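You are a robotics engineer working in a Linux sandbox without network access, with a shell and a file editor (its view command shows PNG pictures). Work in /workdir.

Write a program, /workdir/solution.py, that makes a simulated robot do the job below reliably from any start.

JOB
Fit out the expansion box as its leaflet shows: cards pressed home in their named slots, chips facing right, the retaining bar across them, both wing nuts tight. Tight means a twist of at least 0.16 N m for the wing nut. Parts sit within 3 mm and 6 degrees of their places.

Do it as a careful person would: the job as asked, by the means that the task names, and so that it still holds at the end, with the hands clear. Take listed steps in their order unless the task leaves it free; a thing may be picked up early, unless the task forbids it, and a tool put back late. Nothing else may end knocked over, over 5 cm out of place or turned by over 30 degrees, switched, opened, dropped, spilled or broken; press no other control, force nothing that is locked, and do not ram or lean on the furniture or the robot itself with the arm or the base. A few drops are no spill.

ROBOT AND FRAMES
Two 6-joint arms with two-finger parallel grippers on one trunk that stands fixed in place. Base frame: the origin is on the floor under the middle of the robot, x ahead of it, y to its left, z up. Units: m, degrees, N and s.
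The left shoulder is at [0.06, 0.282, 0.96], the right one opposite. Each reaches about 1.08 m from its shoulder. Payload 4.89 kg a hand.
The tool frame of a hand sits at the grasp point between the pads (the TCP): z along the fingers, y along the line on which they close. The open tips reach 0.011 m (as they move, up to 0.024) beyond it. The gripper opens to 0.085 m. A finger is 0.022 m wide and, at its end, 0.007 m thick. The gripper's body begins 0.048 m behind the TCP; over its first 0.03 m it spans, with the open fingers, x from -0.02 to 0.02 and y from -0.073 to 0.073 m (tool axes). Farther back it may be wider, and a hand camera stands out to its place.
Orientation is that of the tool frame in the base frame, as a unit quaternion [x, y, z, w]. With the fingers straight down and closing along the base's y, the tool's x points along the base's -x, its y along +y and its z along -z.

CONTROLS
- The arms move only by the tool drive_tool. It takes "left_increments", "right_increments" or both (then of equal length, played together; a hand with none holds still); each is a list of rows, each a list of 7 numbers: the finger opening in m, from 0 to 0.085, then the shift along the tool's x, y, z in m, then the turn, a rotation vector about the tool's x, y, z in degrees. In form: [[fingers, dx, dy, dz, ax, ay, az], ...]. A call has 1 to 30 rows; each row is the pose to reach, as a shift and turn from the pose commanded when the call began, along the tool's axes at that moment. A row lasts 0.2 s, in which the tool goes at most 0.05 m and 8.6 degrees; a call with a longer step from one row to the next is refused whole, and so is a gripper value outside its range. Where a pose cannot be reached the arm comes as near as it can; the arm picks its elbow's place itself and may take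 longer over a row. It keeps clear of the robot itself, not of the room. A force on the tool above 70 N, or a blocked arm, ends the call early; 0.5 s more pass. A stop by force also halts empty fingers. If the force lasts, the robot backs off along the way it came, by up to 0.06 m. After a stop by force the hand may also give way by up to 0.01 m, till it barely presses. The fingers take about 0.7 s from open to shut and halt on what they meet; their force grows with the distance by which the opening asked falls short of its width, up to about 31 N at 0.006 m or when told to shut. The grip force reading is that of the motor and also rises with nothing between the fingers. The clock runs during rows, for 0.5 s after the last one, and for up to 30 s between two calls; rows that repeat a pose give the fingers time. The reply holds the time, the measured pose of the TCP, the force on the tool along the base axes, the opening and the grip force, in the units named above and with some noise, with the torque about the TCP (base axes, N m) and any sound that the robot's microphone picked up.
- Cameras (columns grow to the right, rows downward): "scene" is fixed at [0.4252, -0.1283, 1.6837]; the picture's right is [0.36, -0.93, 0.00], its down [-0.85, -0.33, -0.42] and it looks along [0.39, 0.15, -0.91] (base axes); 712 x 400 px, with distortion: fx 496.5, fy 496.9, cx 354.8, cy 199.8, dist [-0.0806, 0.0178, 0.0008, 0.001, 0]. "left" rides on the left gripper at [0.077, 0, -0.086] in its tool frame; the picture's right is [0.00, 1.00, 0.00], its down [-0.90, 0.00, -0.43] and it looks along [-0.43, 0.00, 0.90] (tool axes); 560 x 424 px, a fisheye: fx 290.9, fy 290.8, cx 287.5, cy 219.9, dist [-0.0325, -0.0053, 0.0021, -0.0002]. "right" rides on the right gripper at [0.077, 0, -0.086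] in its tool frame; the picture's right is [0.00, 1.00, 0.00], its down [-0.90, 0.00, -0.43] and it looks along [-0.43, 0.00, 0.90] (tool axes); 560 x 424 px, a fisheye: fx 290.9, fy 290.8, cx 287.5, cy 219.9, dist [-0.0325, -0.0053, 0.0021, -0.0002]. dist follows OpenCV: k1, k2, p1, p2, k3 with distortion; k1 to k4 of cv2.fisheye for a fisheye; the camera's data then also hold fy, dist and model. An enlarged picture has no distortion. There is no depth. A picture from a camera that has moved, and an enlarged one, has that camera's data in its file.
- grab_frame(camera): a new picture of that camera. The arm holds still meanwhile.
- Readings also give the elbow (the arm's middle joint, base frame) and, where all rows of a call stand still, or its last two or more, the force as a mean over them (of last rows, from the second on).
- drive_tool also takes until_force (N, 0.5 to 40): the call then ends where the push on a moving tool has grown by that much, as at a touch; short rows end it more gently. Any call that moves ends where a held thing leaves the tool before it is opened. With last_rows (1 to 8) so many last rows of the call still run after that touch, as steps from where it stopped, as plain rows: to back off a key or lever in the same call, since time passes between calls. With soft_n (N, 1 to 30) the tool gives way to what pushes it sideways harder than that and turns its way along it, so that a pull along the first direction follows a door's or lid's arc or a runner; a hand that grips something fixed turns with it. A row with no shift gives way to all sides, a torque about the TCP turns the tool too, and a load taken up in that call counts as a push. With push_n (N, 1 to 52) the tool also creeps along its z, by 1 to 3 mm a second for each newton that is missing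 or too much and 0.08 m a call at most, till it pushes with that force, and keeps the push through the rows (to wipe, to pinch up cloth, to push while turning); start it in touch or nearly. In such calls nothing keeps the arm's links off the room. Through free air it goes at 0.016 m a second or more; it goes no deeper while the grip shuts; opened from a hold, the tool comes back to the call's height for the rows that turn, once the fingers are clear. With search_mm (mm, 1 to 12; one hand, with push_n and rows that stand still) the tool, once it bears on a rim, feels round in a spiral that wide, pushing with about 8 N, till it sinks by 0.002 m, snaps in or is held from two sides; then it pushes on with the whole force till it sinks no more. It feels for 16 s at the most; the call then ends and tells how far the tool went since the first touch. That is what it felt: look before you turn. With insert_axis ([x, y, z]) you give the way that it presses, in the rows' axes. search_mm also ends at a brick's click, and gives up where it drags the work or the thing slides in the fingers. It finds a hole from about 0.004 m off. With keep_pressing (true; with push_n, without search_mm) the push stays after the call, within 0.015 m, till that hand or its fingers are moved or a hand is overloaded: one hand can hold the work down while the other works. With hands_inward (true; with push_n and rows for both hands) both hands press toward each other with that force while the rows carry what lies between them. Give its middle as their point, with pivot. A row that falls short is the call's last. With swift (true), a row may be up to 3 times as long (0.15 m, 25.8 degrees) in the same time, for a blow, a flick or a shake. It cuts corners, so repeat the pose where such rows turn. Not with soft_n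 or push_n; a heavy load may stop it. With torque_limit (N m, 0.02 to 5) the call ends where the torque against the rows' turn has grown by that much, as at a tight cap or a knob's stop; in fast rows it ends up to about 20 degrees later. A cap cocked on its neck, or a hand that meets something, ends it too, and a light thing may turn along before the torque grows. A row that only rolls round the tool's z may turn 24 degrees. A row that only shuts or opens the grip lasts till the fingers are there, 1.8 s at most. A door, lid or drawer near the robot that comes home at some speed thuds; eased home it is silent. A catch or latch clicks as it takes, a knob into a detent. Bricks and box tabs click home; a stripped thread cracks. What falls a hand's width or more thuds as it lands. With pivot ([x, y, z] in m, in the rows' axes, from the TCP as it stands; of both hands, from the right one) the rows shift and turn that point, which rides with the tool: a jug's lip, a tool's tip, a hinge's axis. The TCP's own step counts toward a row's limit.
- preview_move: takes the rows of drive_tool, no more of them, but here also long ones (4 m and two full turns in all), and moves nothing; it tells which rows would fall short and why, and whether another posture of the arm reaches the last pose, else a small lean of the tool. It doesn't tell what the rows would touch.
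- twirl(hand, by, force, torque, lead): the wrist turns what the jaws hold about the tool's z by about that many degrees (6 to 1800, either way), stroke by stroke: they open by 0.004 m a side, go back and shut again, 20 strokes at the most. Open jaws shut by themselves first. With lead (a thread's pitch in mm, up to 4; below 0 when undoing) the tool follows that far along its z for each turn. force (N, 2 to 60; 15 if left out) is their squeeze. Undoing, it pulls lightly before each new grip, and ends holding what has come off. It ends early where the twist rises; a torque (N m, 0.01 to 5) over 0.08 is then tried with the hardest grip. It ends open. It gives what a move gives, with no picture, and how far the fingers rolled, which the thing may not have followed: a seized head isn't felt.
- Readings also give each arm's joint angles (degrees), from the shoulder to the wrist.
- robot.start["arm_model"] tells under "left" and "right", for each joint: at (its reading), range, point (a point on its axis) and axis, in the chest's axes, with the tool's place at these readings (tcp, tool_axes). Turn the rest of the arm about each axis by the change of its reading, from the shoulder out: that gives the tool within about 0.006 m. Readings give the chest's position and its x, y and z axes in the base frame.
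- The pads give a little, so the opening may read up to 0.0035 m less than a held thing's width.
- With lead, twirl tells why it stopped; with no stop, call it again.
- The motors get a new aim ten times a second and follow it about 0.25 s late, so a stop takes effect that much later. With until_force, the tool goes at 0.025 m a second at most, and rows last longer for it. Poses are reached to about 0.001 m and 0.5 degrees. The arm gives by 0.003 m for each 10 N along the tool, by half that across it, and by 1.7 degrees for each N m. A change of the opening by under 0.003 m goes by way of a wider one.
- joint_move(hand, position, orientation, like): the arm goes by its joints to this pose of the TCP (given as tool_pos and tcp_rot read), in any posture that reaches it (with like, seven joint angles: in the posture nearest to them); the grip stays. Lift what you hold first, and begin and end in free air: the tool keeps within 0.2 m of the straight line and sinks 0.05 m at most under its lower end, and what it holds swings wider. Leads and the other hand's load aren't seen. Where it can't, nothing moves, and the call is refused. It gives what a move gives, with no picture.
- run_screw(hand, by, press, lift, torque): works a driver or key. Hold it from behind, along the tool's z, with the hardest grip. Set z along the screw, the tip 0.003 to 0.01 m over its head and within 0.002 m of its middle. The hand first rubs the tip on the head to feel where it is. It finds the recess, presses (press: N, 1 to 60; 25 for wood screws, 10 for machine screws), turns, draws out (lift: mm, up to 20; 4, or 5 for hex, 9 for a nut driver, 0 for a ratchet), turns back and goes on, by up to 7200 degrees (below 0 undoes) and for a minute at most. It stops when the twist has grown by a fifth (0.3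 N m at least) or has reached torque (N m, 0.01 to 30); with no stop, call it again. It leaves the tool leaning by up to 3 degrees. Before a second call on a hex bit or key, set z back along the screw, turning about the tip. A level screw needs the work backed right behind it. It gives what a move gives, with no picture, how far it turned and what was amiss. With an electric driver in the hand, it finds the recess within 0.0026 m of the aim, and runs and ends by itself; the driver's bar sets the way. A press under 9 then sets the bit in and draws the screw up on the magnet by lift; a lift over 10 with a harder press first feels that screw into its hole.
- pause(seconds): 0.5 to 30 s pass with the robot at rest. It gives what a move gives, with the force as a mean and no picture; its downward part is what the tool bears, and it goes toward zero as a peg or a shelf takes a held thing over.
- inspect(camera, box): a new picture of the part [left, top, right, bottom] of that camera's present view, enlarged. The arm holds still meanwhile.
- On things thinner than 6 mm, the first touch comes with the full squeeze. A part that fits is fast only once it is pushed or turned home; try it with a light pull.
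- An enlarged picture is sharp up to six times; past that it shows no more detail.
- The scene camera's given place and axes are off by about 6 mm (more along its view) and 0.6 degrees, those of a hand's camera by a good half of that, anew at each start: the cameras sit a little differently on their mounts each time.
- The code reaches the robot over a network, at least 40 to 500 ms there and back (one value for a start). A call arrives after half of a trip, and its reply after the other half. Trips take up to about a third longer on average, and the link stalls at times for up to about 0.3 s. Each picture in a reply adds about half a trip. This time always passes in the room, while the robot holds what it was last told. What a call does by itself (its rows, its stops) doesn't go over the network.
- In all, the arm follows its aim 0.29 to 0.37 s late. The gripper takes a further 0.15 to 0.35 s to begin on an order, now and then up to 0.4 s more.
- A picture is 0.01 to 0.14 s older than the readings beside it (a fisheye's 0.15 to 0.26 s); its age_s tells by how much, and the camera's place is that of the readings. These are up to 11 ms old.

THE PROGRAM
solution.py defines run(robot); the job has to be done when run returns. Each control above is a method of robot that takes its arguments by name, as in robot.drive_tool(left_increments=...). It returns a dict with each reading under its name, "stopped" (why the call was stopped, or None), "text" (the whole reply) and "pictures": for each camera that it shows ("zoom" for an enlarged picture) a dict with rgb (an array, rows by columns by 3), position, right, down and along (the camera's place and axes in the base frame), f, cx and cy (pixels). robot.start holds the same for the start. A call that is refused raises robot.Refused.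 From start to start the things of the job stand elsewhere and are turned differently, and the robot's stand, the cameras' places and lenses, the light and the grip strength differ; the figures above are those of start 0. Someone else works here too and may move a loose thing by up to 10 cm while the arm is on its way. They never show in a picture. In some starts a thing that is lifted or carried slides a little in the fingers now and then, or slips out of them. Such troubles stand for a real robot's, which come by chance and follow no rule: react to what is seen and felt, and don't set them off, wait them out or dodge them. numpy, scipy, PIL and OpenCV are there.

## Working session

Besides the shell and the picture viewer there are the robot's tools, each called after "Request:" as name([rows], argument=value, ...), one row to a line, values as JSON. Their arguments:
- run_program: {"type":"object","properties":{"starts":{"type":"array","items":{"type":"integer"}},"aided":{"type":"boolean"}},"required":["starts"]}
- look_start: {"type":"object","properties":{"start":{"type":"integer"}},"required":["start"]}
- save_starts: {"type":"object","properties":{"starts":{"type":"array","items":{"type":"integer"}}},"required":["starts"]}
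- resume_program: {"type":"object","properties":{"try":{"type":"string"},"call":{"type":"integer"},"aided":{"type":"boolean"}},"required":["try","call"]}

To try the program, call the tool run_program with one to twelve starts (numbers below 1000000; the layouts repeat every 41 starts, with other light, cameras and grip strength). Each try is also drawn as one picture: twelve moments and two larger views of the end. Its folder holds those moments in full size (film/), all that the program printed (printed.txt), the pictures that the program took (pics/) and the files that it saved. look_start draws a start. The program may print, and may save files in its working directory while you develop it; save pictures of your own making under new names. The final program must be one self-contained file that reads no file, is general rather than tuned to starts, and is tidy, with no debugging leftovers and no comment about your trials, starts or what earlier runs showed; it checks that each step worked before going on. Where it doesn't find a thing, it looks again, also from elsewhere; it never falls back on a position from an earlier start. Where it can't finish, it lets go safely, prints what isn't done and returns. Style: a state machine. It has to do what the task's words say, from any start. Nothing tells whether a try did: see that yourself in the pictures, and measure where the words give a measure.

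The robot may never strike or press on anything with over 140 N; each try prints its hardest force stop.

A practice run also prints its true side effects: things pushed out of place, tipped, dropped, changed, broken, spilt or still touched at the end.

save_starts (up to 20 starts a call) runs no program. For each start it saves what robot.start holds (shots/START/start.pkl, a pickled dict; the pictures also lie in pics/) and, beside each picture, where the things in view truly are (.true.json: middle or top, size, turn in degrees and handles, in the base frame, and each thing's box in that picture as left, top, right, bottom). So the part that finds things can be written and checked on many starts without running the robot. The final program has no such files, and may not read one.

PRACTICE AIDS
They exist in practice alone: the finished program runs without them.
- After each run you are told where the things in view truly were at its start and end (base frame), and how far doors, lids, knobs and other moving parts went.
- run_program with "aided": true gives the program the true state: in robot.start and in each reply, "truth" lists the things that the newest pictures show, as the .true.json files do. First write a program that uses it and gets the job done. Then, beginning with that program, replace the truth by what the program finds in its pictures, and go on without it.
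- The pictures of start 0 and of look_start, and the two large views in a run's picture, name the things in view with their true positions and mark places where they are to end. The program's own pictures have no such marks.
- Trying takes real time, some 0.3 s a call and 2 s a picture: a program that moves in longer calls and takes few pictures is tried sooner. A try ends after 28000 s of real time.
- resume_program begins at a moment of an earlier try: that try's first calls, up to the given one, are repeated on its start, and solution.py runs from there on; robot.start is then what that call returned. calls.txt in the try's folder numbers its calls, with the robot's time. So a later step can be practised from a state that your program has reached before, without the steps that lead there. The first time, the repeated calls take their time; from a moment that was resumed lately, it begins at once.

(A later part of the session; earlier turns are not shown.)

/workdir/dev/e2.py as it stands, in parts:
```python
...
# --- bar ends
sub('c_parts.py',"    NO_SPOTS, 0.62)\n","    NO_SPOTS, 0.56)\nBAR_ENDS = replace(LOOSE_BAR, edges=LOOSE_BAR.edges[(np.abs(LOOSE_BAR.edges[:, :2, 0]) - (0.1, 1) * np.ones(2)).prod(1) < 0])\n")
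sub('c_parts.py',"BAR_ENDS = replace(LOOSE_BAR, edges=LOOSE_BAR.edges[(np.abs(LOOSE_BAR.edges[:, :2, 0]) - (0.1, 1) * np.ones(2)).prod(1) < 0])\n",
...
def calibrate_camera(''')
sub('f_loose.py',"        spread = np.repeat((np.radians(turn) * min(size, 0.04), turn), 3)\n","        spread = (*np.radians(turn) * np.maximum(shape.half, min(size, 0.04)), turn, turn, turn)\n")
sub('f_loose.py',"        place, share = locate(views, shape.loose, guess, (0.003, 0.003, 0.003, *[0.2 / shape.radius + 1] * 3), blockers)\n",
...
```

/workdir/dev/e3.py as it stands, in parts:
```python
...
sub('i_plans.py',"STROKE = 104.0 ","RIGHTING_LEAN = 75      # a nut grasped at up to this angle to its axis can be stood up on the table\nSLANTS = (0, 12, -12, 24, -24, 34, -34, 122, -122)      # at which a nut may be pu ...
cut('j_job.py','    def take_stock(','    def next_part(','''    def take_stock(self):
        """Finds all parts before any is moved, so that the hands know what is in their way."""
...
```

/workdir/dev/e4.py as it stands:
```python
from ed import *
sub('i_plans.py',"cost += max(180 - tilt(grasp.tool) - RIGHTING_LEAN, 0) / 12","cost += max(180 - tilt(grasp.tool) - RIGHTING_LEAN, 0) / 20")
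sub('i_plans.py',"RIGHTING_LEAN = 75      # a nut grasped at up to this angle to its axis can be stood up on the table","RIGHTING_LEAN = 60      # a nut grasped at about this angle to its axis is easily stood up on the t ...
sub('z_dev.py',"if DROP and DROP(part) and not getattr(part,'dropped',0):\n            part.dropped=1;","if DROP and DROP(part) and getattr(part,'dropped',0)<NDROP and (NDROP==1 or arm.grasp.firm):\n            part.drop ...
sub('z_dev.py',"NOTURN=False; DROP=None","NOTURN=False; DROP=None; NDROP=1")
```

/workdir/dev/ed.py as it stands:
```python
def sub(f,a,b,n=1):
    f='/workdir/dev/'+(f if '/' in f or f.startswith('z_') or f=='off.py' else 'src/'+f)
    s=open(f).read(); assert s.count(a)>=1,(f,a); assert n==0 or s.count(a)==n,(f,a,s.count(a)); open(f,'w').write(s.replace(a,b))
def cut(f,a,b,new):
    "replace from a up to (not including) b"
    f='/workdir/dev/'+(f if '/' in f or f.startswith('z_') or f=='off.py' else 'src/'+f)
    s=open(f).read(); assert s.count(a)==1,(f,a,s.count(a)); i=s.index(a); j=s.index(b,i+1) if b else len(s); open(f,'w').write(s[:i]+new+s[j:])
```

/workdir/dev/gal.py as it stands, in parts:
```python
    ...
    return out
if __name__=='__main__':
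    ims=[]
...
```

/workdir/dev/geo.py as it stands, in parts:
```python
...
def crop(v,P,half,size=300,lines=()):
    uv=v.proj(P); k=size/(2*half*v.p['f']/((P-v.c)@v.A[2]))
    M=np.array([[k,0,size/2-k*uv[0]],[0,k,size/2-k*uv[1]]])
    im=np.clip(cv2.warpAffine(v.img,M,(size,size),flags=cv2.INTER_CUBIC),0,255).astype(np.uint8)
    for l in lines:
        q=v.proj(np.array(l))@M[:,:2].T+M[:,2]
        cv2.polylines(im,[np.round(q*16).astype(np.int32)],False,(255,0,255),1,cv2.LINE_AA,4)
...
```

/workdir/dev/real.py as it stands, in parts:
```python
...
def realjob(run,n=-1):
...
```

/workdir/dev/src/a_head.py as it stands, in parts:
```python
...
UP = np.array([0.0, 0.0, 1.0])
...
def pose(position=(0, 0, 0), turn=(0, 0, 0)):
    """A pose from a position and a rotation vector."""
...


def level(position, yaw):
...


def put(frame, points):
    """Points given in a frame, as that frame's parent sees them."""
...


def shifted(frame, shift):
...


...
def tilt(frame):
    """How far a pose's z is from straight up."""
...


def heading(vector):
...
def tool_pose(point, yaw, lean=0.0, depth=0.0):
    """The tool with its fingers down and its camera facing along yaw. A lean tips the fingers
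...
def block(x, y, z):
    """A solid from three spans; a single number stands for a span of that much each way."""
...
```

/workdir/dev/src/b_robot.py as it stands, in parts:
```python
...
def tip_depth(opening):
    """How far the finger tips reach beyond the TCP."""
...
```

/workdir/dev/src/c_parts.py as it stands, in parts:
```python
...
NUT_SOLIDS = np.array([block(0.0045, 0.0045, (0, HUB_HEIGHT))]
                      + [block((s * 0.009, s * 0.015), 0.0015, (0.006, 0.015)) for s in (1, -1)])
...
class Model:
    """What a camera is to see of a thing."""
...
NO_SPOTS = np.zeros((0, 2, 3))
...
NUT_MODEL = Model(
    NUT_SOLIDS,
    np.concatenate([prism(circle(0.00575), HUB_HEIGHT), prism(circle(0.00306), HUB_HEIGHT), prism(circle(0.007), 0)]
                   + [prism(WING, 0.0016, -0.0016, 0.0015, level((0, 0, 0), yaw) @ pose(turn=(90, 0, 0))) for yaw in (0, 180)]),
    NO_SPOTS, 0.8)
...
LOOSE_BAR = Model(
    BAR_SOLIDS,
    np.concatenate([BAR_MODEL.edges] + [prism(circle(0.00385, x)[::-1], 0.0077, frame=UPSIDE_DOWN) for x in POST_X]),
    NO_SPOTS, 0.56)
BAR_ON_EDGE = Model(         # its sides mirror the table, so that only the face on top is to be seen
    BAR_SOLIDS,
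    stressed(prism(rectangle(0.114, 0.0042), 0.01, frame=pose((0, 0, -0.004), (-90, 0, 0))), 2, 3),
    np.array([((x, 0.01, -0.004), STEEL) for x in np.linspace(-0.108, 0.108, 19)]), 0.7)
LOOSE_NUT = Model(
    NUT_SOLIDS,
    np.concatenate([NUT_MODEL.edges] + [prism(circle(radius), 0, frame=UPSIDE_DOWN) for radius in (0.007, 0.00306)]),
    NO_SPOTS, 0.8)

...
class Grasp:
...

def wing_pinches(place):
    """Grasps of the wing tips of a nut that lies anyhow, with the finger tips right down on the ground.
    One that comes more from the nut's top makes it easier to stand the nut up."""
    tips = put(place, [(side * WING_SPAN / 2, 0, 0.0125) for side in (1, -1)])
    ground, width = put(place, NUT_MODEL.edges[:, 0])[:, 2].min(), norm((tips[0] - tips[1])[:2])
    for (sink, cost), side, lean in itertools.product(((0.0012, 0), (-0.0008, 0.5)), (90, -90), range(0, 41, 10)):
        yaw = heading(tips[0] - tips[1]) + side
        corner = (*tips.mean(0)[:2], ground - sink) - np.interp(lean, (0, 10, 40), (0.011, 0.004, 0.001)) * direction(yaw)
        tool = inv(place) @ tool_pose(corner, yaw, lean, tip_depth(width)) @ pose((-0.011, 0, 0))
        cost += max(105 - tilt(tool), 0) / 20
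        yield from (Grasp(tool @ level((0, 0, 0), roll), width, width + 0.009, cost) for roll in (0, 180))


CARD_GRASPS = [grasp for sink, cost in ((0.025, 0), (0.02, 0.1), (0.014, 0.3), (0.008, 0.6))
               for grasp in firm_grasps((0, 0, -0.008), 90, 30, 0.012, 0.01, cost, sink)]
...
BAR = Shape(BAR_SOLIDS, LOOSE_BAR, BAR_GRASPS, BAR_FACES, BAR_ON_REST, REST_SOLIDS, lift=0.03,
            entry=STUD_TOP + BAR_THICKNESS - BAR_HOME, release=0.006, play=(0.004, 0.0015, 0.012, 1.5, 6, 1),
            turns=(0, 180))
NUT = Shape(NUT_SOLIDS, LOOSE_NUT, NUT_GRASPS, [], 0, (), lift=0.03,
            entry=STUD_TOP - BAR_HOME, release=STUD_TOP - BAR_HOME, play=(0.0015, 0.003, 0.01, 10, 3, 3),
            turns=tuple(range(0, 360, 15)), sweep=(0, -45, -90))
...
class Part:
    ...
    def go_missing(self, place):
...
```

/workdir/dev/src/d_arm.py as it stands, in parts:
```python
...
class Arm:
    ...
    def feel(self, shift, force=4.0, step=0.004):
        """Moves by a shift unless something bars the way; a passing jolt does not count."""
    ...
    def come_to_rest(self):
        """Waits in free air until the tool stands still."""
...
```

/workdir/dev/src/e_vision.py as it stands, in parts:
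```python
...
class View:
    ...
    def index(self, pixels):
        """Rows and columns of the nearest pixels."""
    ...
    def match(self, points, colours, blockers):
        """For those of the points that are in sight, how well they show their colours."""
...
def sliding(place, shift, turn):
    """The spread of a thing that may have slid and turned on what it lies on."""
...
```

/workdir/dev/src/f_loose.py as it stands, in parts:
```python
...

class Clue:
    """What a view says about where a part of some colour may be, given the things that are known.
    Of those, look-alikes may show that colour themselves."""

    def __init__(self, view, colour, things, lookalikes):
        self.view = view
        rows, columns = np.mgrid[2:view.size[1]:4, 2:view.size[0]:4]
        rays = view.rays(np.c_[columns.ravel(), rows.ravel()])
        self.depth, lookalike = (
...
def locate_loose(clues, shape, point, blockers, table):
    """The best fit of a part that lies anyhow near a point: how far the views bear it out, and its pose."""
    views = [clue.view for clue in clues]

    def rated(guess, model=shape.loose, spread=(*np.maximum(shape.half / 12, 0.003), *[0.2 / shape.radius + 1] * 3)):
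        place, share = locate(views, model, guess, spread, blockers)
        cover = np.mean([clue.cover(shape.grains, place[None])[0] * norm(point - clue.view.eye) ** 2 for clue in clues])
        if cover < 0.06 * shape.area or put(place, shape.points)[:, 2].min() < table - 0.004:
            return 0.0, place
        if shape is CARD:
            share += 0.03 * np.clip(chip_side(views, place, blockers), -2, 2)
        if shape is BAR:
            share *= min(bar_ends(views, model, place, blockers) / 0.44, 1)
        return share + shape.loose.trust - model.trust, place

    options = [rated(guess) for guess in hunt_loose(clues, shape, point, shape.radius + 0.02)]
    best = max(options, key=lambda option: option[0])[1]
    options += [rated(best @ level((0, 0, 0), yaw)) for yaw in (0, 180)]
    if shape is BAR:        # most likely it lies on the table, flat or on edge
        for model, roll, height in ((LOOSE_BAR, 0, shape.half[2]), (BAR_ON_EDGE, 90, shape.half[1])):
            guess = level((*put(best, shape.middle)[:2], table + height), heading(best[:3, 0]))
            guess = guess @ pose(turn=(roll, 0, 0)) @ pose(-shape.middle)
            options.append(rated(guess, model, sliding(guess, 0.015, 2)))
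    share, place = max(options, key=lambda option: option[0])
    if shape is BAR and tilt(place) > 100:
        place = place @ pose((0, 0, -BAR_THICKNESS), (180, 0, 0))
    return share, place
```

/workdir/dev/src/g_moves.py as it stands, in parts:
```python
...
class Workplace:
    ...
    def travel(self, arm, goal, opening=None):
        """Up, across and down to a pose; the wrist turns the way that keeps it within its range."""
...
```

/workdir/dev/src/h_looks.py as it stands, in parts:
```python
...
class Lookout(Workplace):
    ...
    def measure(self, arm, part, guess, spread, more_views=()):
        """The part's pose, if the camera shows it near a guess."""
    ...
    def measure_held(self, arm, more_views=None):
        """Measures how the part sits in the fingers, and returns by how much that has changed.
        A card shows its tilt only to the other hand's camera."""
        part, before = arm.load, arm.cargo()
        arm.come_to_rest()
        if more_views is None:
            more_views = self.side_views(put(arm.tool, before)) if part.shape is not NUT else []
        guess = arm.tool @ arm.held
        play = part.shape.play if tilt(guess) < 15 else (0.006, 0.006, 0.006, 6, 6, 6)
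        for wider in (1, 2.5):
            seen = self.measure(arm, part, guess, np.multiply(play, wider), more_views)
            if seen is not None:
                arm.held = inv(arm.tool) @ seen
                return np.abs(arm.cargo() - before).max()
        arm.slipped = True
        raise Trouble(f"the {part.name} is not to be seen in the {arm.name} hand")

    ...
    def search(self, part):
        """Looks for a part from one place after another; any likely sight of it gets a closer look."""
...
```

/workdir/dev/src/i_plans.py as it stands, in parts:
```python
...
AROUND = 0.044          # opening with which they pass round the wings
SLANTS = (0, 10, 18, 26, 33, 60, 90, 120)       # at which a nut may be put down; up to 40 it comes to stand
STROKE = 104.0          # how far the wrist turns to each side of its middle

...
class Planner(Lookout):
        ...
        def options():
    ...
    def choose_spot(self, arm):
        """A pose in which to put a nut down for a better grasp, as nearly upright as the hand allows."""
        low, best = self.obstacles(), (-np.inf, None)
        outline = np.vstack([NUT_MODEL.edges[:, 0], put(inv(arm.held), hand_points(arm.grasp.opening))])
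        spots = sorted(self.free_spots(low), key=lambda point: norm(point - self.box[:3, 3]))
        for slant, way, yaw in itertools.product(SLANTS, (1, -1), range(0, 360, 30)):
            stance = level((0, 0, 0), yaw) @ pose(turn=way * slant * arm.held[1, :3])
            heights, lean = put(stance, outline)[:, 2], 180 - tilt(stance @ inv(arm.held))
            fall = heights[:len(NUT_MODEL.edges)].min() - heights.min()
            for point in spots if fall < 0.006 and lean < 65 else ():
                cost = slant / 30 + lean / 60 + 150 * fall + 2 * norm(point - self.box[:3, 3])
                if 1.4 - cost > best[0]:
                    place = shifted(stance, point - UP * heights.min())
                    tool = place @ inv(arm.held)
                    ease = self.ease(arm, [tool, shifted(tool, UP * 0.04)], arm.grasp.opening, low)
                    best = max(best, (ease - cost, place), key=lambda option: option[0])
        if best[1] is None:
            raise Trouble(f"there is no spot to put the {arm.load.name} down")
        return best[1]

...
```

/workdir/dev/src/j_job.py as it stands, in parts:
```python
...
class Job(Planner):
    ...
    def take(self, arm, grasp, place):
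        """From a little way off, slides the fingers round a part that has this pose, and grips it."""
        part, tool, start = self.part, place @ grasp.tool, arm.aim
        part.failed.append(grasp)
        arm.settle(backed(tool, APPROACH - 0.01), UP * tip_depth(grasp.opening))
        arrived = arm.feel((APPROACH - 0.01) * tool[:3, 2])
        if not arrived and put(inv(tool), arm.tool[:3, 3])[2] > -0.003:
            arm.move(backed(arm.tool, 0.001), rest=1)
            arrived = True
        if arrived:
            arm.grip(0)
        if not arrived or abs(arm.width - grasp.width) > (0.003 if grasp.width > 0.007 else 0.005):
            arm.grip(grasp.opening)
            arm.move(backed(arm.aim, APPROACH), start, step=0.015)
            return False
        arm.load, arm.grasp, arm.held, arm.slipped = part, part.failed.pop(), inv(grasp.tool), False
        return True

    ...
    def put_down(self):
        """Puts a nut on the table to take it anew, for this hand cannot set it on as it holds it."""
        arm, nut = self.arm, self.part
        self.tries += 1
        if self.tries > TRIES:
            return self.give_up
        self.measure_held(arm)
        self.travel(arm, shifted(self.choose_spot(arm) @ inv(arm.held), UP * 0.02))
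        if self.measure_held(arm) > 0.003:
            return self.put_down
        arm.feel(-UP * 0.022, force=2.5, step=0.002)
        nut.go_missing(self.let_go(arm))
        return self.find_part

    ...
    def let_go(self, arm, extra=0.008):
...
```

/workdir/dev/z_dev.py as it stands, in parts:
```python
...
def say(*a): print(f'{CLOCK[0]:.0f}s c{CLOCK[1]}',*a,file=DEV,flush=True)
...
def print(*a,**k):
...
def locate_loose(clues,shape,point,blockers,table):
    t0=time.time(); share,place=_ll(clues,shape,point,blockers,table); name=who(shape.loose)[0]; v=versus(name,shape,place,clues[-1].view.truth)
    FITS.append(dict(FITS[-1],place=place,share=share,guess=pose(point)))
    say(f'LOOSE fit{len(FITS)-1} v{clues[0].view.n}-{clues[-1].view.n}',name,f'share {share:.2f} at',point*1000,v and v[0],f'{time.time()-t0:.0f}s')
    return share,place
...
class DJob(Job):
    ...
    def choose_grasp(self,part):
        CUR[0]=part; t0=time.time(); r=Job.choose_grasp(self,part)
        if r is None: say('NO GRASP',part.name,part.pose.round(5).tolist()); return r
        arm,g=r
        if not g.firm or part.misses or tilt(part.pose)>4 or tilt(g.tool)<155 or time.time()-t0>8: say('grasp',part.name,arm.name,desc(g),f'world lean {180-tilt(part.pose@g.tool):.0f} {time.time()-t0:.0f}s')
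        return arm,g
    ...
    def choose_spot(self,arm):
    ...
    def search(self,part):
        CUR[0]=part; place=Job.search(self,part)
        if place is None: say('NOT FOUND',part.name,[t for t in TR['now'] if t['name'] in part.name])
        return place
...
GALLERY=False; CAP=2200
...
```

```bash
cd /workdir/dev; cat > lg.sh <<'E'
#!/bin/bash
# compact logs of a batch: lg.sh 036 [max lines]
cd /workdir/runs
for d in $1_*; do echo "== $d"; grep -v "find_box\|survey\|finish\|heard\|is in place\|is tight\|give_up\|search/examine\|commanded pose is now" $d/dev.txt | awk '!(/LOOSE/ && match($0,/share 0\.[0-4]/))' | sed -E "s/wing nut/nut/g; s/retaining //g; s/ c[0-9]+ / /; s/TROUBLE /T /; s/ at \[[^]]*\] err/ err/; s/NO GRASP ([a-z ]*) .*/NO GRASP \1/; s/\{'name'.*'centre': (\[[^]]*\]).*'yaw': ([-0-9.]*), 'tilt': ([0-9]*).*/\1 \2 \3/; s/ +/ /g; s/makeshift/mk/; s/_run_code\///" | grep -v "lies where no\|is not to be found" | cut -c1-135 | head -${2:-60}; done
E
chmod +x lg.sh
cat > t26.py <<'E'
"NO GRASP cases of a run: what blocks"
from real import *
import re,collections
def cases(run):
    seen=[]
    for l in open(f'/workdir/runs/{run}/dev.txt'):
        m=re.search(r'NO GRASP ([a-z ]*) (\[\[.*)',l)
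        if m:
            P=np.array(eval(m[2]))
            if all(norm(P[:3,3]-Q[:3,3])>.01 or n!=m[1] for n,Q in seen): seen.append((m[1],P))
    return seen
def desc(g): return f'{"firm" if g.firm else "mk"} w{g.width*1000:.0f} at {(put(g.tool,UP*tip_depth(g.width))*1000).round()} lean {180-tilt(g.tool):.0f}'
if __name__=='__main__':
  for run in sys.argv[1:]:
    for name,P in cases(run):
        j,L=realjob(run); k=[p.name for p in j.parts].index(name)
        for p in j.parts[:k]: p.seated=True
        p=j.parts[k]; p.pose=P; t0=time.time(); r=j.choose_grasp(p)
        print(run,name,'in box frame',(put(inv(j.box),put(P,p.shape.middle))*1000).round(),f'yaw {heading((inv(j.box)@P)[:3,0]):.0f} tilt {tilt(P):.0f}',r and (r[0].name,desc(r[1]),round(180-tilt(P@r[1].tool))),f'{time.time()-t0:.0f}s',flush=True)
E
python3 t26.py 036_start0 036_start7 036_start8; S=1 C=5 python3 t15.py 036_start2 113; python3 - <<'E'
from PIL import Image
im=Image.open('/workdir/view/a.png'); w=im.width//5; S=Image.new('RGB',(5*300,300))
for k in range(5): S.paste(im.crop((k*w+w//2-150,130,k*w+w//2+150,430)),(k*300,0))
S.save('/workdir/view/a.png')
E
```

```text
036_start0 right wing nut in box frame [-133.  -22.    7.] yaw -72 tilt 91 None 0s
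036_start7 right wing nut in box frame [167.  37.   6.] yaw 13 tilt 122 None 0s
036_start8 left wing nut in box frame [ 45. -96.   8.] yaw 153 tilt 0 None 1s
036_start8 right wing nut in box frame [ 45. -96.   8.] yaw -27 tilt 1 None 1s
```

View /workdir/view/a.png

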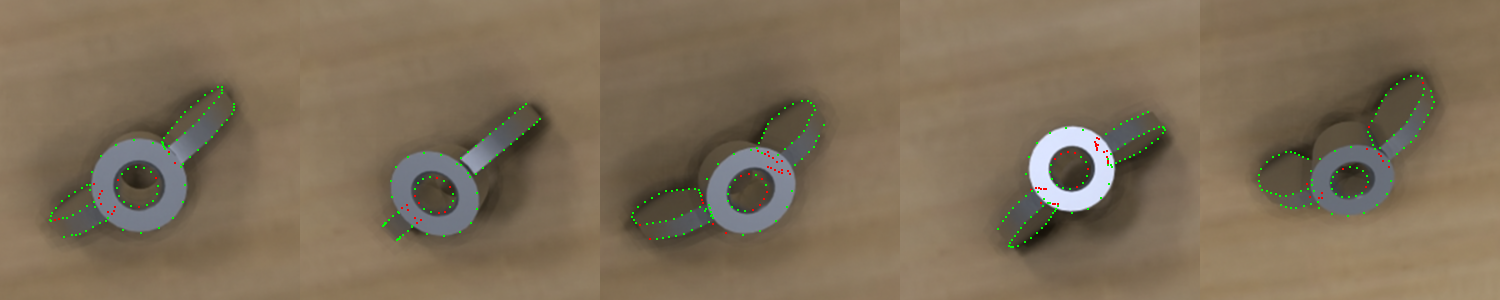

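```bash
cd /workdir/dev; python3 - <<'E'
from ed import *
sub('c_parts.py',"""LOOSE_NUT = Model(
    NUT_SOLIDS,""","""LOOSE_NUT = Model(
    np.vstack([NUT_SOLIDS, [block(0.0064, 0.0028, (0, 0.001))]]),""")
sub('c_parts.py',"for radius in (0.007, 0.00306)]),\n    NO_SPOTS, 0.8)","for radius in (0.007, 0.0035)]),\n    NO_SPOTS, 0.77)")
cut('c_parts.py',"def wing_pinches(","CARD_GRASPS = [",'''def nut_pinches(place):
    """Grasps from all round of a nut that lies anyhow, with the finger tips right down on the ground.
    The best take the wing tips and come from the nut's top, for they let the hand stand it up."""
    for skew in sorted(range(-180, 180, 15), key=lambda skew: abs(np.sin(np.radians(skew)))):
        frame = level((0, 0, 0), heading(place[:3, 0]) + 90 + skew)
        x, y, z = put(inv(frame) @ place, NUT_MODEL.edges[:, 0]).T
        width, touch = np.ptp(y), x[y < y.min() + 0.001].mean() / 2 + x[y > y.max() - 0.001].mean() / 2
        for (sink, cost), lean in itertools.product(((0.0012, 0), (-0.0008, 0.5)), range(0, 41, 10)):
            corner = (touch - np.interp(lean, (0, 10, 40), (0.011, 0.004, 0.001)), y.min() + width / 2, z.min() - sink)
            tool = inv(place) @ frame @ tool_pose(corner, 0, lean, tip_depth(width)) @ pose((-0.011, 0, 0))
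            cost += max(105 - tilt(tool), 0) / 20 if skew % 180 == 0 else 4 + min(abs(skew % 90 - 90), skew % 90) / 45
            yield from (Grasp(tool @ level((0, 0, 0), roll), width, width + 0.009, cost) for roll in (0, 180))


''')
sub('i_plans.py',"wing_pinches(","nut_pinches(")
sub('i_plans.py',"SLANTS = (0, 10, 18, 26, 33, 60, 90, 120)       # at which a nut may be put down; up to 40 it comes to stand\n","")
cut('i_plans.py',"        for slant, way, yaw in itertools.product(SLANTS","                if 1.4 - cost > best[0]:",'''        for lean, roll, yaw in itertools.product(range(0, 65, 4), (0, 180), range(0, 360, 30)):
            stance = tool_pose((0, 0, 0), yaw, lean) @ level((0, 0, 0), roll) @ arm.held
            heights, slant = put(stance, outline)[:, 2], tilt(stance)
            fall = heights[:len(NUT_MODEL.edges)].min() - heights.min()
            for point in spots if fall < 0.006 else ():
                cost = slant / 45 + 2 * (slant > 35) + lean / 60 + 150 * fall + 2 * norm(point - self.box[:3, 3])
''')
cut('f_loose.py',"    if shape is BAR:        # most","    share, place = max(options",'''    for model, roll, shift, turn in FAINT_RESTS.get(shape, ()):
        guess = level((0, 0, 0), heading(best[:3, 0])) @ pose(turn=(roll, 0, 0)) @ pose(-shape.middle)
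        guess = shifted(guess, (*put(best, shape.middle)[:2], table - put(guess, shape.loose.edges[:, 0])[:, 2].min()))
        options.append(rated(guess, model, sliding(guess, shift, turn)))
''')
sub('f_loose.py',"class Clue:",'''# Ways to lie on the table in which steel shows little of itself: model, roll, and how far to search round a rough fit.
FAINT_RESTS = {BAR: [(LOOSE_BAR, 0, 0.015, 2), (BAR_ON_EDGE, 90, 0.015, 2)], NUT: [(LOOSE_NUT, 180, 0.006, 90)]}


class Clue:''')
sub('j_job.py',"""        if not arrived or abs(arm.width - grasp.width) > (0.003 if grasp.width > 0.007 else 0.005):
""","""        leeway = grasp.width - 0.005 if part.shape is NUT and not grasp.firm else 0.003 if grasp.width > 0.007 else 0.005
        if not arrived or abs(arm.width - grasp.width) > leeway:
""")
cut('j_job.py',"        self.measure_held(arm)\n        self.travel(arm, shifted(self.choose_spot","        nut.go_missing(self.let_go(arm))",'''        arm.come_to_rest()
        seen = self.measure(arm, nut, arm.tool @ arm.held, (0.008, 0.004, 0.008, 12, 12, 12))
        if seen is not None:
            arm.held = inv(arm.tool) @ seen
        self.travel(arm, shifted(self.choose_spot(arm) @ inv(arm.held), UP * 0.02))
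        arm.feel(-UP * 0.024, force=2.5, step=0.002)
''')
sub('z_dev.py',"        if place is None: say('NOT FOUND',part.name,[t for t in TR['now'] if t['name'] in part.name])","        if place is None: say('NOT FOUND',part.name,[t for t in TR['now'] if t['name'] in part.name][:1]); self.tries+=4*GALLERY")
sub('z_dev.py',"part.pose.round(5).tolist()); return r","part.pose.round(5).tolist()); self.tries+=7*GALLERY; return r")
E
(python3 t26.py 036_start0 036_start7 036_start8;  python3 t23.py 036_start2 30 38 105 ) > o1.txt 2>&1 & python3 t23.py 036_start17 33 101 143 185; python3 t13.py 034_start0 nut 8; wait; cat o1.txt
```

```text
33 0.63 -> 0.96 [ 0.2 -0.7  1.3] tilt 180/180 9s
101 0.66 -> 0.97 [ 0.3 -0.8  1.2] tilt 180/180 11s
143 0.63 -> 0.97 [ 0.3 -0.7  1.1] tilt 180/180 11s
185 0.64 -> 0.96 [ 0.3 -0.7  1.2] tilt 180/180 11s
d 0.030 [ 0.62 -0.01] l make w32 at [-2. -6.  6.] lean 80 wl 10 0s -> spot [0.76 0.33] tilt 32 lean 48 1s l firm w33 at [0. 0. 2.] lean 0
d 0.057 [ 0.77 -0.34] r make w32 at [-1. -4.  5.] lean 70 wl 20 0s -> spot [0.78 0.34] tilt 30 lean 40 1s l firm w33 at [0. 0. 2.] lean 0
d 0.042 [ 0.85 -0.07] r make w25 at [-11.  -7.   7.] lean 117 wl 10 2s -> spot [0.77 0.33] tilt 132 lean 40 0s l make w32 at [ 2. -8. 10.] lean 95 -> spot [0.77 0.32] tilt 36 lean 64 1s l firm w33 at [0. 0. 2.] lean 0
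d 0.036 [0.8422 0.0242] NO GRASP
d 0.043 [ 0.8527 -0.1137] NO GRASP
d 0.045 [ 0.67 -0.21] r make w33 at [ 0. -2.  5.] lean 82 wl 40 0s -> spot [0.78 0.34] tilt 42 lean 40 0s l firm w33 at [0. 0. 2.] lean 0
d 0.044 [0.62 0.21] l make w32 at [-2. -6.  6.] lean 80 wl 10 0s -> spot [0.76 0.33] tilt 32 lean 48 1s l firm w33 at [0. 0. 2.] lean 0
d 0.025 [ 0.7  -0.24] r make w32 at [-2. -6.  6.] lean 80 wl 10 0s -> spot [0.77 0.34] tilt 40 lean 40 0s l firm w33 at [0. 0. 2.] lean 0
036_start0 right wing nut in box frame [-133.  -22.    7.] yaw -72 tilt 91 None 2s
036_start7 right wing nut in box frame [167.  37.   6.] yaw 13 tilt 122 ('left', 'mk w19 at [ 0. -7. 11.] lean 122', 0) 1s
036_start8 left wing nut in box frame [ 45. -96.   8.] yaw 153 tilt 0 ('left', 'mk w30 at [ 4. -6.  6.] lean 40', 40) 4s
036_start8 right wing nut in box frame [ 45. -96.   8.] yaw -27 tilt 1 None 3s
30 0.65 -> 0.95 [-0.2 -0.3  1.3] tilt 180/180 11s
38 0.63 -> 0.96 [-0.2 -0.3  1.4] tilt 180/180 17s
105 0.64 -> 0.93 [-0.2 -0.3  1.2] tilt 180/180 11s
```

```bash
cd /workdir/dev; ls; wc -l src/*; cat build.sh lg.sh
```

```text
build.sh
cal.pkl
cal0.pkl
cal1.pkl
chips.pkl
e1.py
e10.py
e11.py
e12.py
e13.py
e14.py
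e2.py
e3.py
e4.py
e5.py
e6.py
e7.py
e8.py
e9.py
ed.py
g1.py
g2.py
g3.py
g4.py
g5.py
g6.py
g7.py
g8.py
gal.py
geo.py
lay.py
lg.sh
o1.txt
o2.txt
off.py
old
r1.py
real.py
show.py
show2.py
shp.py
src
sv.py
t1.py
t10.py
t11.py
t12.py
t13.py
t14.py
t15.py
t16.py
t17.py
t18.py
t19.py
t2.py
t20.py
t21.py
t22.py
t23.py
t24.py
t25.py
t26.py
t3.py
t4.py
t5.py
t6.py
t7.py
t8.py
t9.py
t_ik.py
t_plan.py
t_plan2.py
v1.py
v10.py
v11.py
v12.py
v13.py
v14.py
v15.py
v2.py
v3.py
v4.py
v5.py
v6.py
v7.py
v8.py
v9.py
x_lib.py
z_dev.py
   172 src/a_head.py
    73 src/b_robot.py
   264 src/c_parts.py
   143 src/d_arm.py
   273 src/e_vision.py
   149 src/f_find.py
   120 src/f_loose.py
   115 src/g_moves.py
   240 src/h_looks.py
   184 src/i_plans.py
   372 src/j_job.py
  2105 total
#!/bin/bash
# build.sh            -> the final file;  build.sh dev ['extra line'] -> with the logging tail
cd /workdir/dev/src
if [ -n "$1" ]; then cat [a-p]_*.py ../z_dev.py > /workdir/solution.py; echo "$2" >> /workdir/solution.py; else cat [a-p]_*.py > /workdir/solution.py; fi
python3 -m py_compile /workdir/solution.py && wc -l /workdir/solution.py
#!/bin/bash
# compact logs of a batch: lg.sh 036 [max lines]
cd /workdir/runs
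for d in $1_*; do echo "== $d"; grep -v "find_box\|survey\|finish\|heard\|is in place\|is tight\|give_up\|search/examine\|commanded pose is now" $d/dev.txt | awk '!(/LOOSE/ && match($0,/share 0\.[0-4]/))' | sed -E "s/wing nut/nut/g; s/retaining //g; s/ c[0-9]+ / /; s/TROUBLE /T /; s/ at \[[^]]*\] err/ err/; s/NO GRASP ([a-z ]*) .*/NO GRASP \1/; s/\{'name'.*'centre': (\[[^]]*\]).*'yaw': ([-0-9.]*), 'tilt': ([0-9]*).*/\1 \2 \3/; s/ +/ /g; s/makeshift/mk/; s/_run_code\///" | grep -v "lies where no\|is not to be found" | cut -c1-135 | head -${2:-60}; done
```

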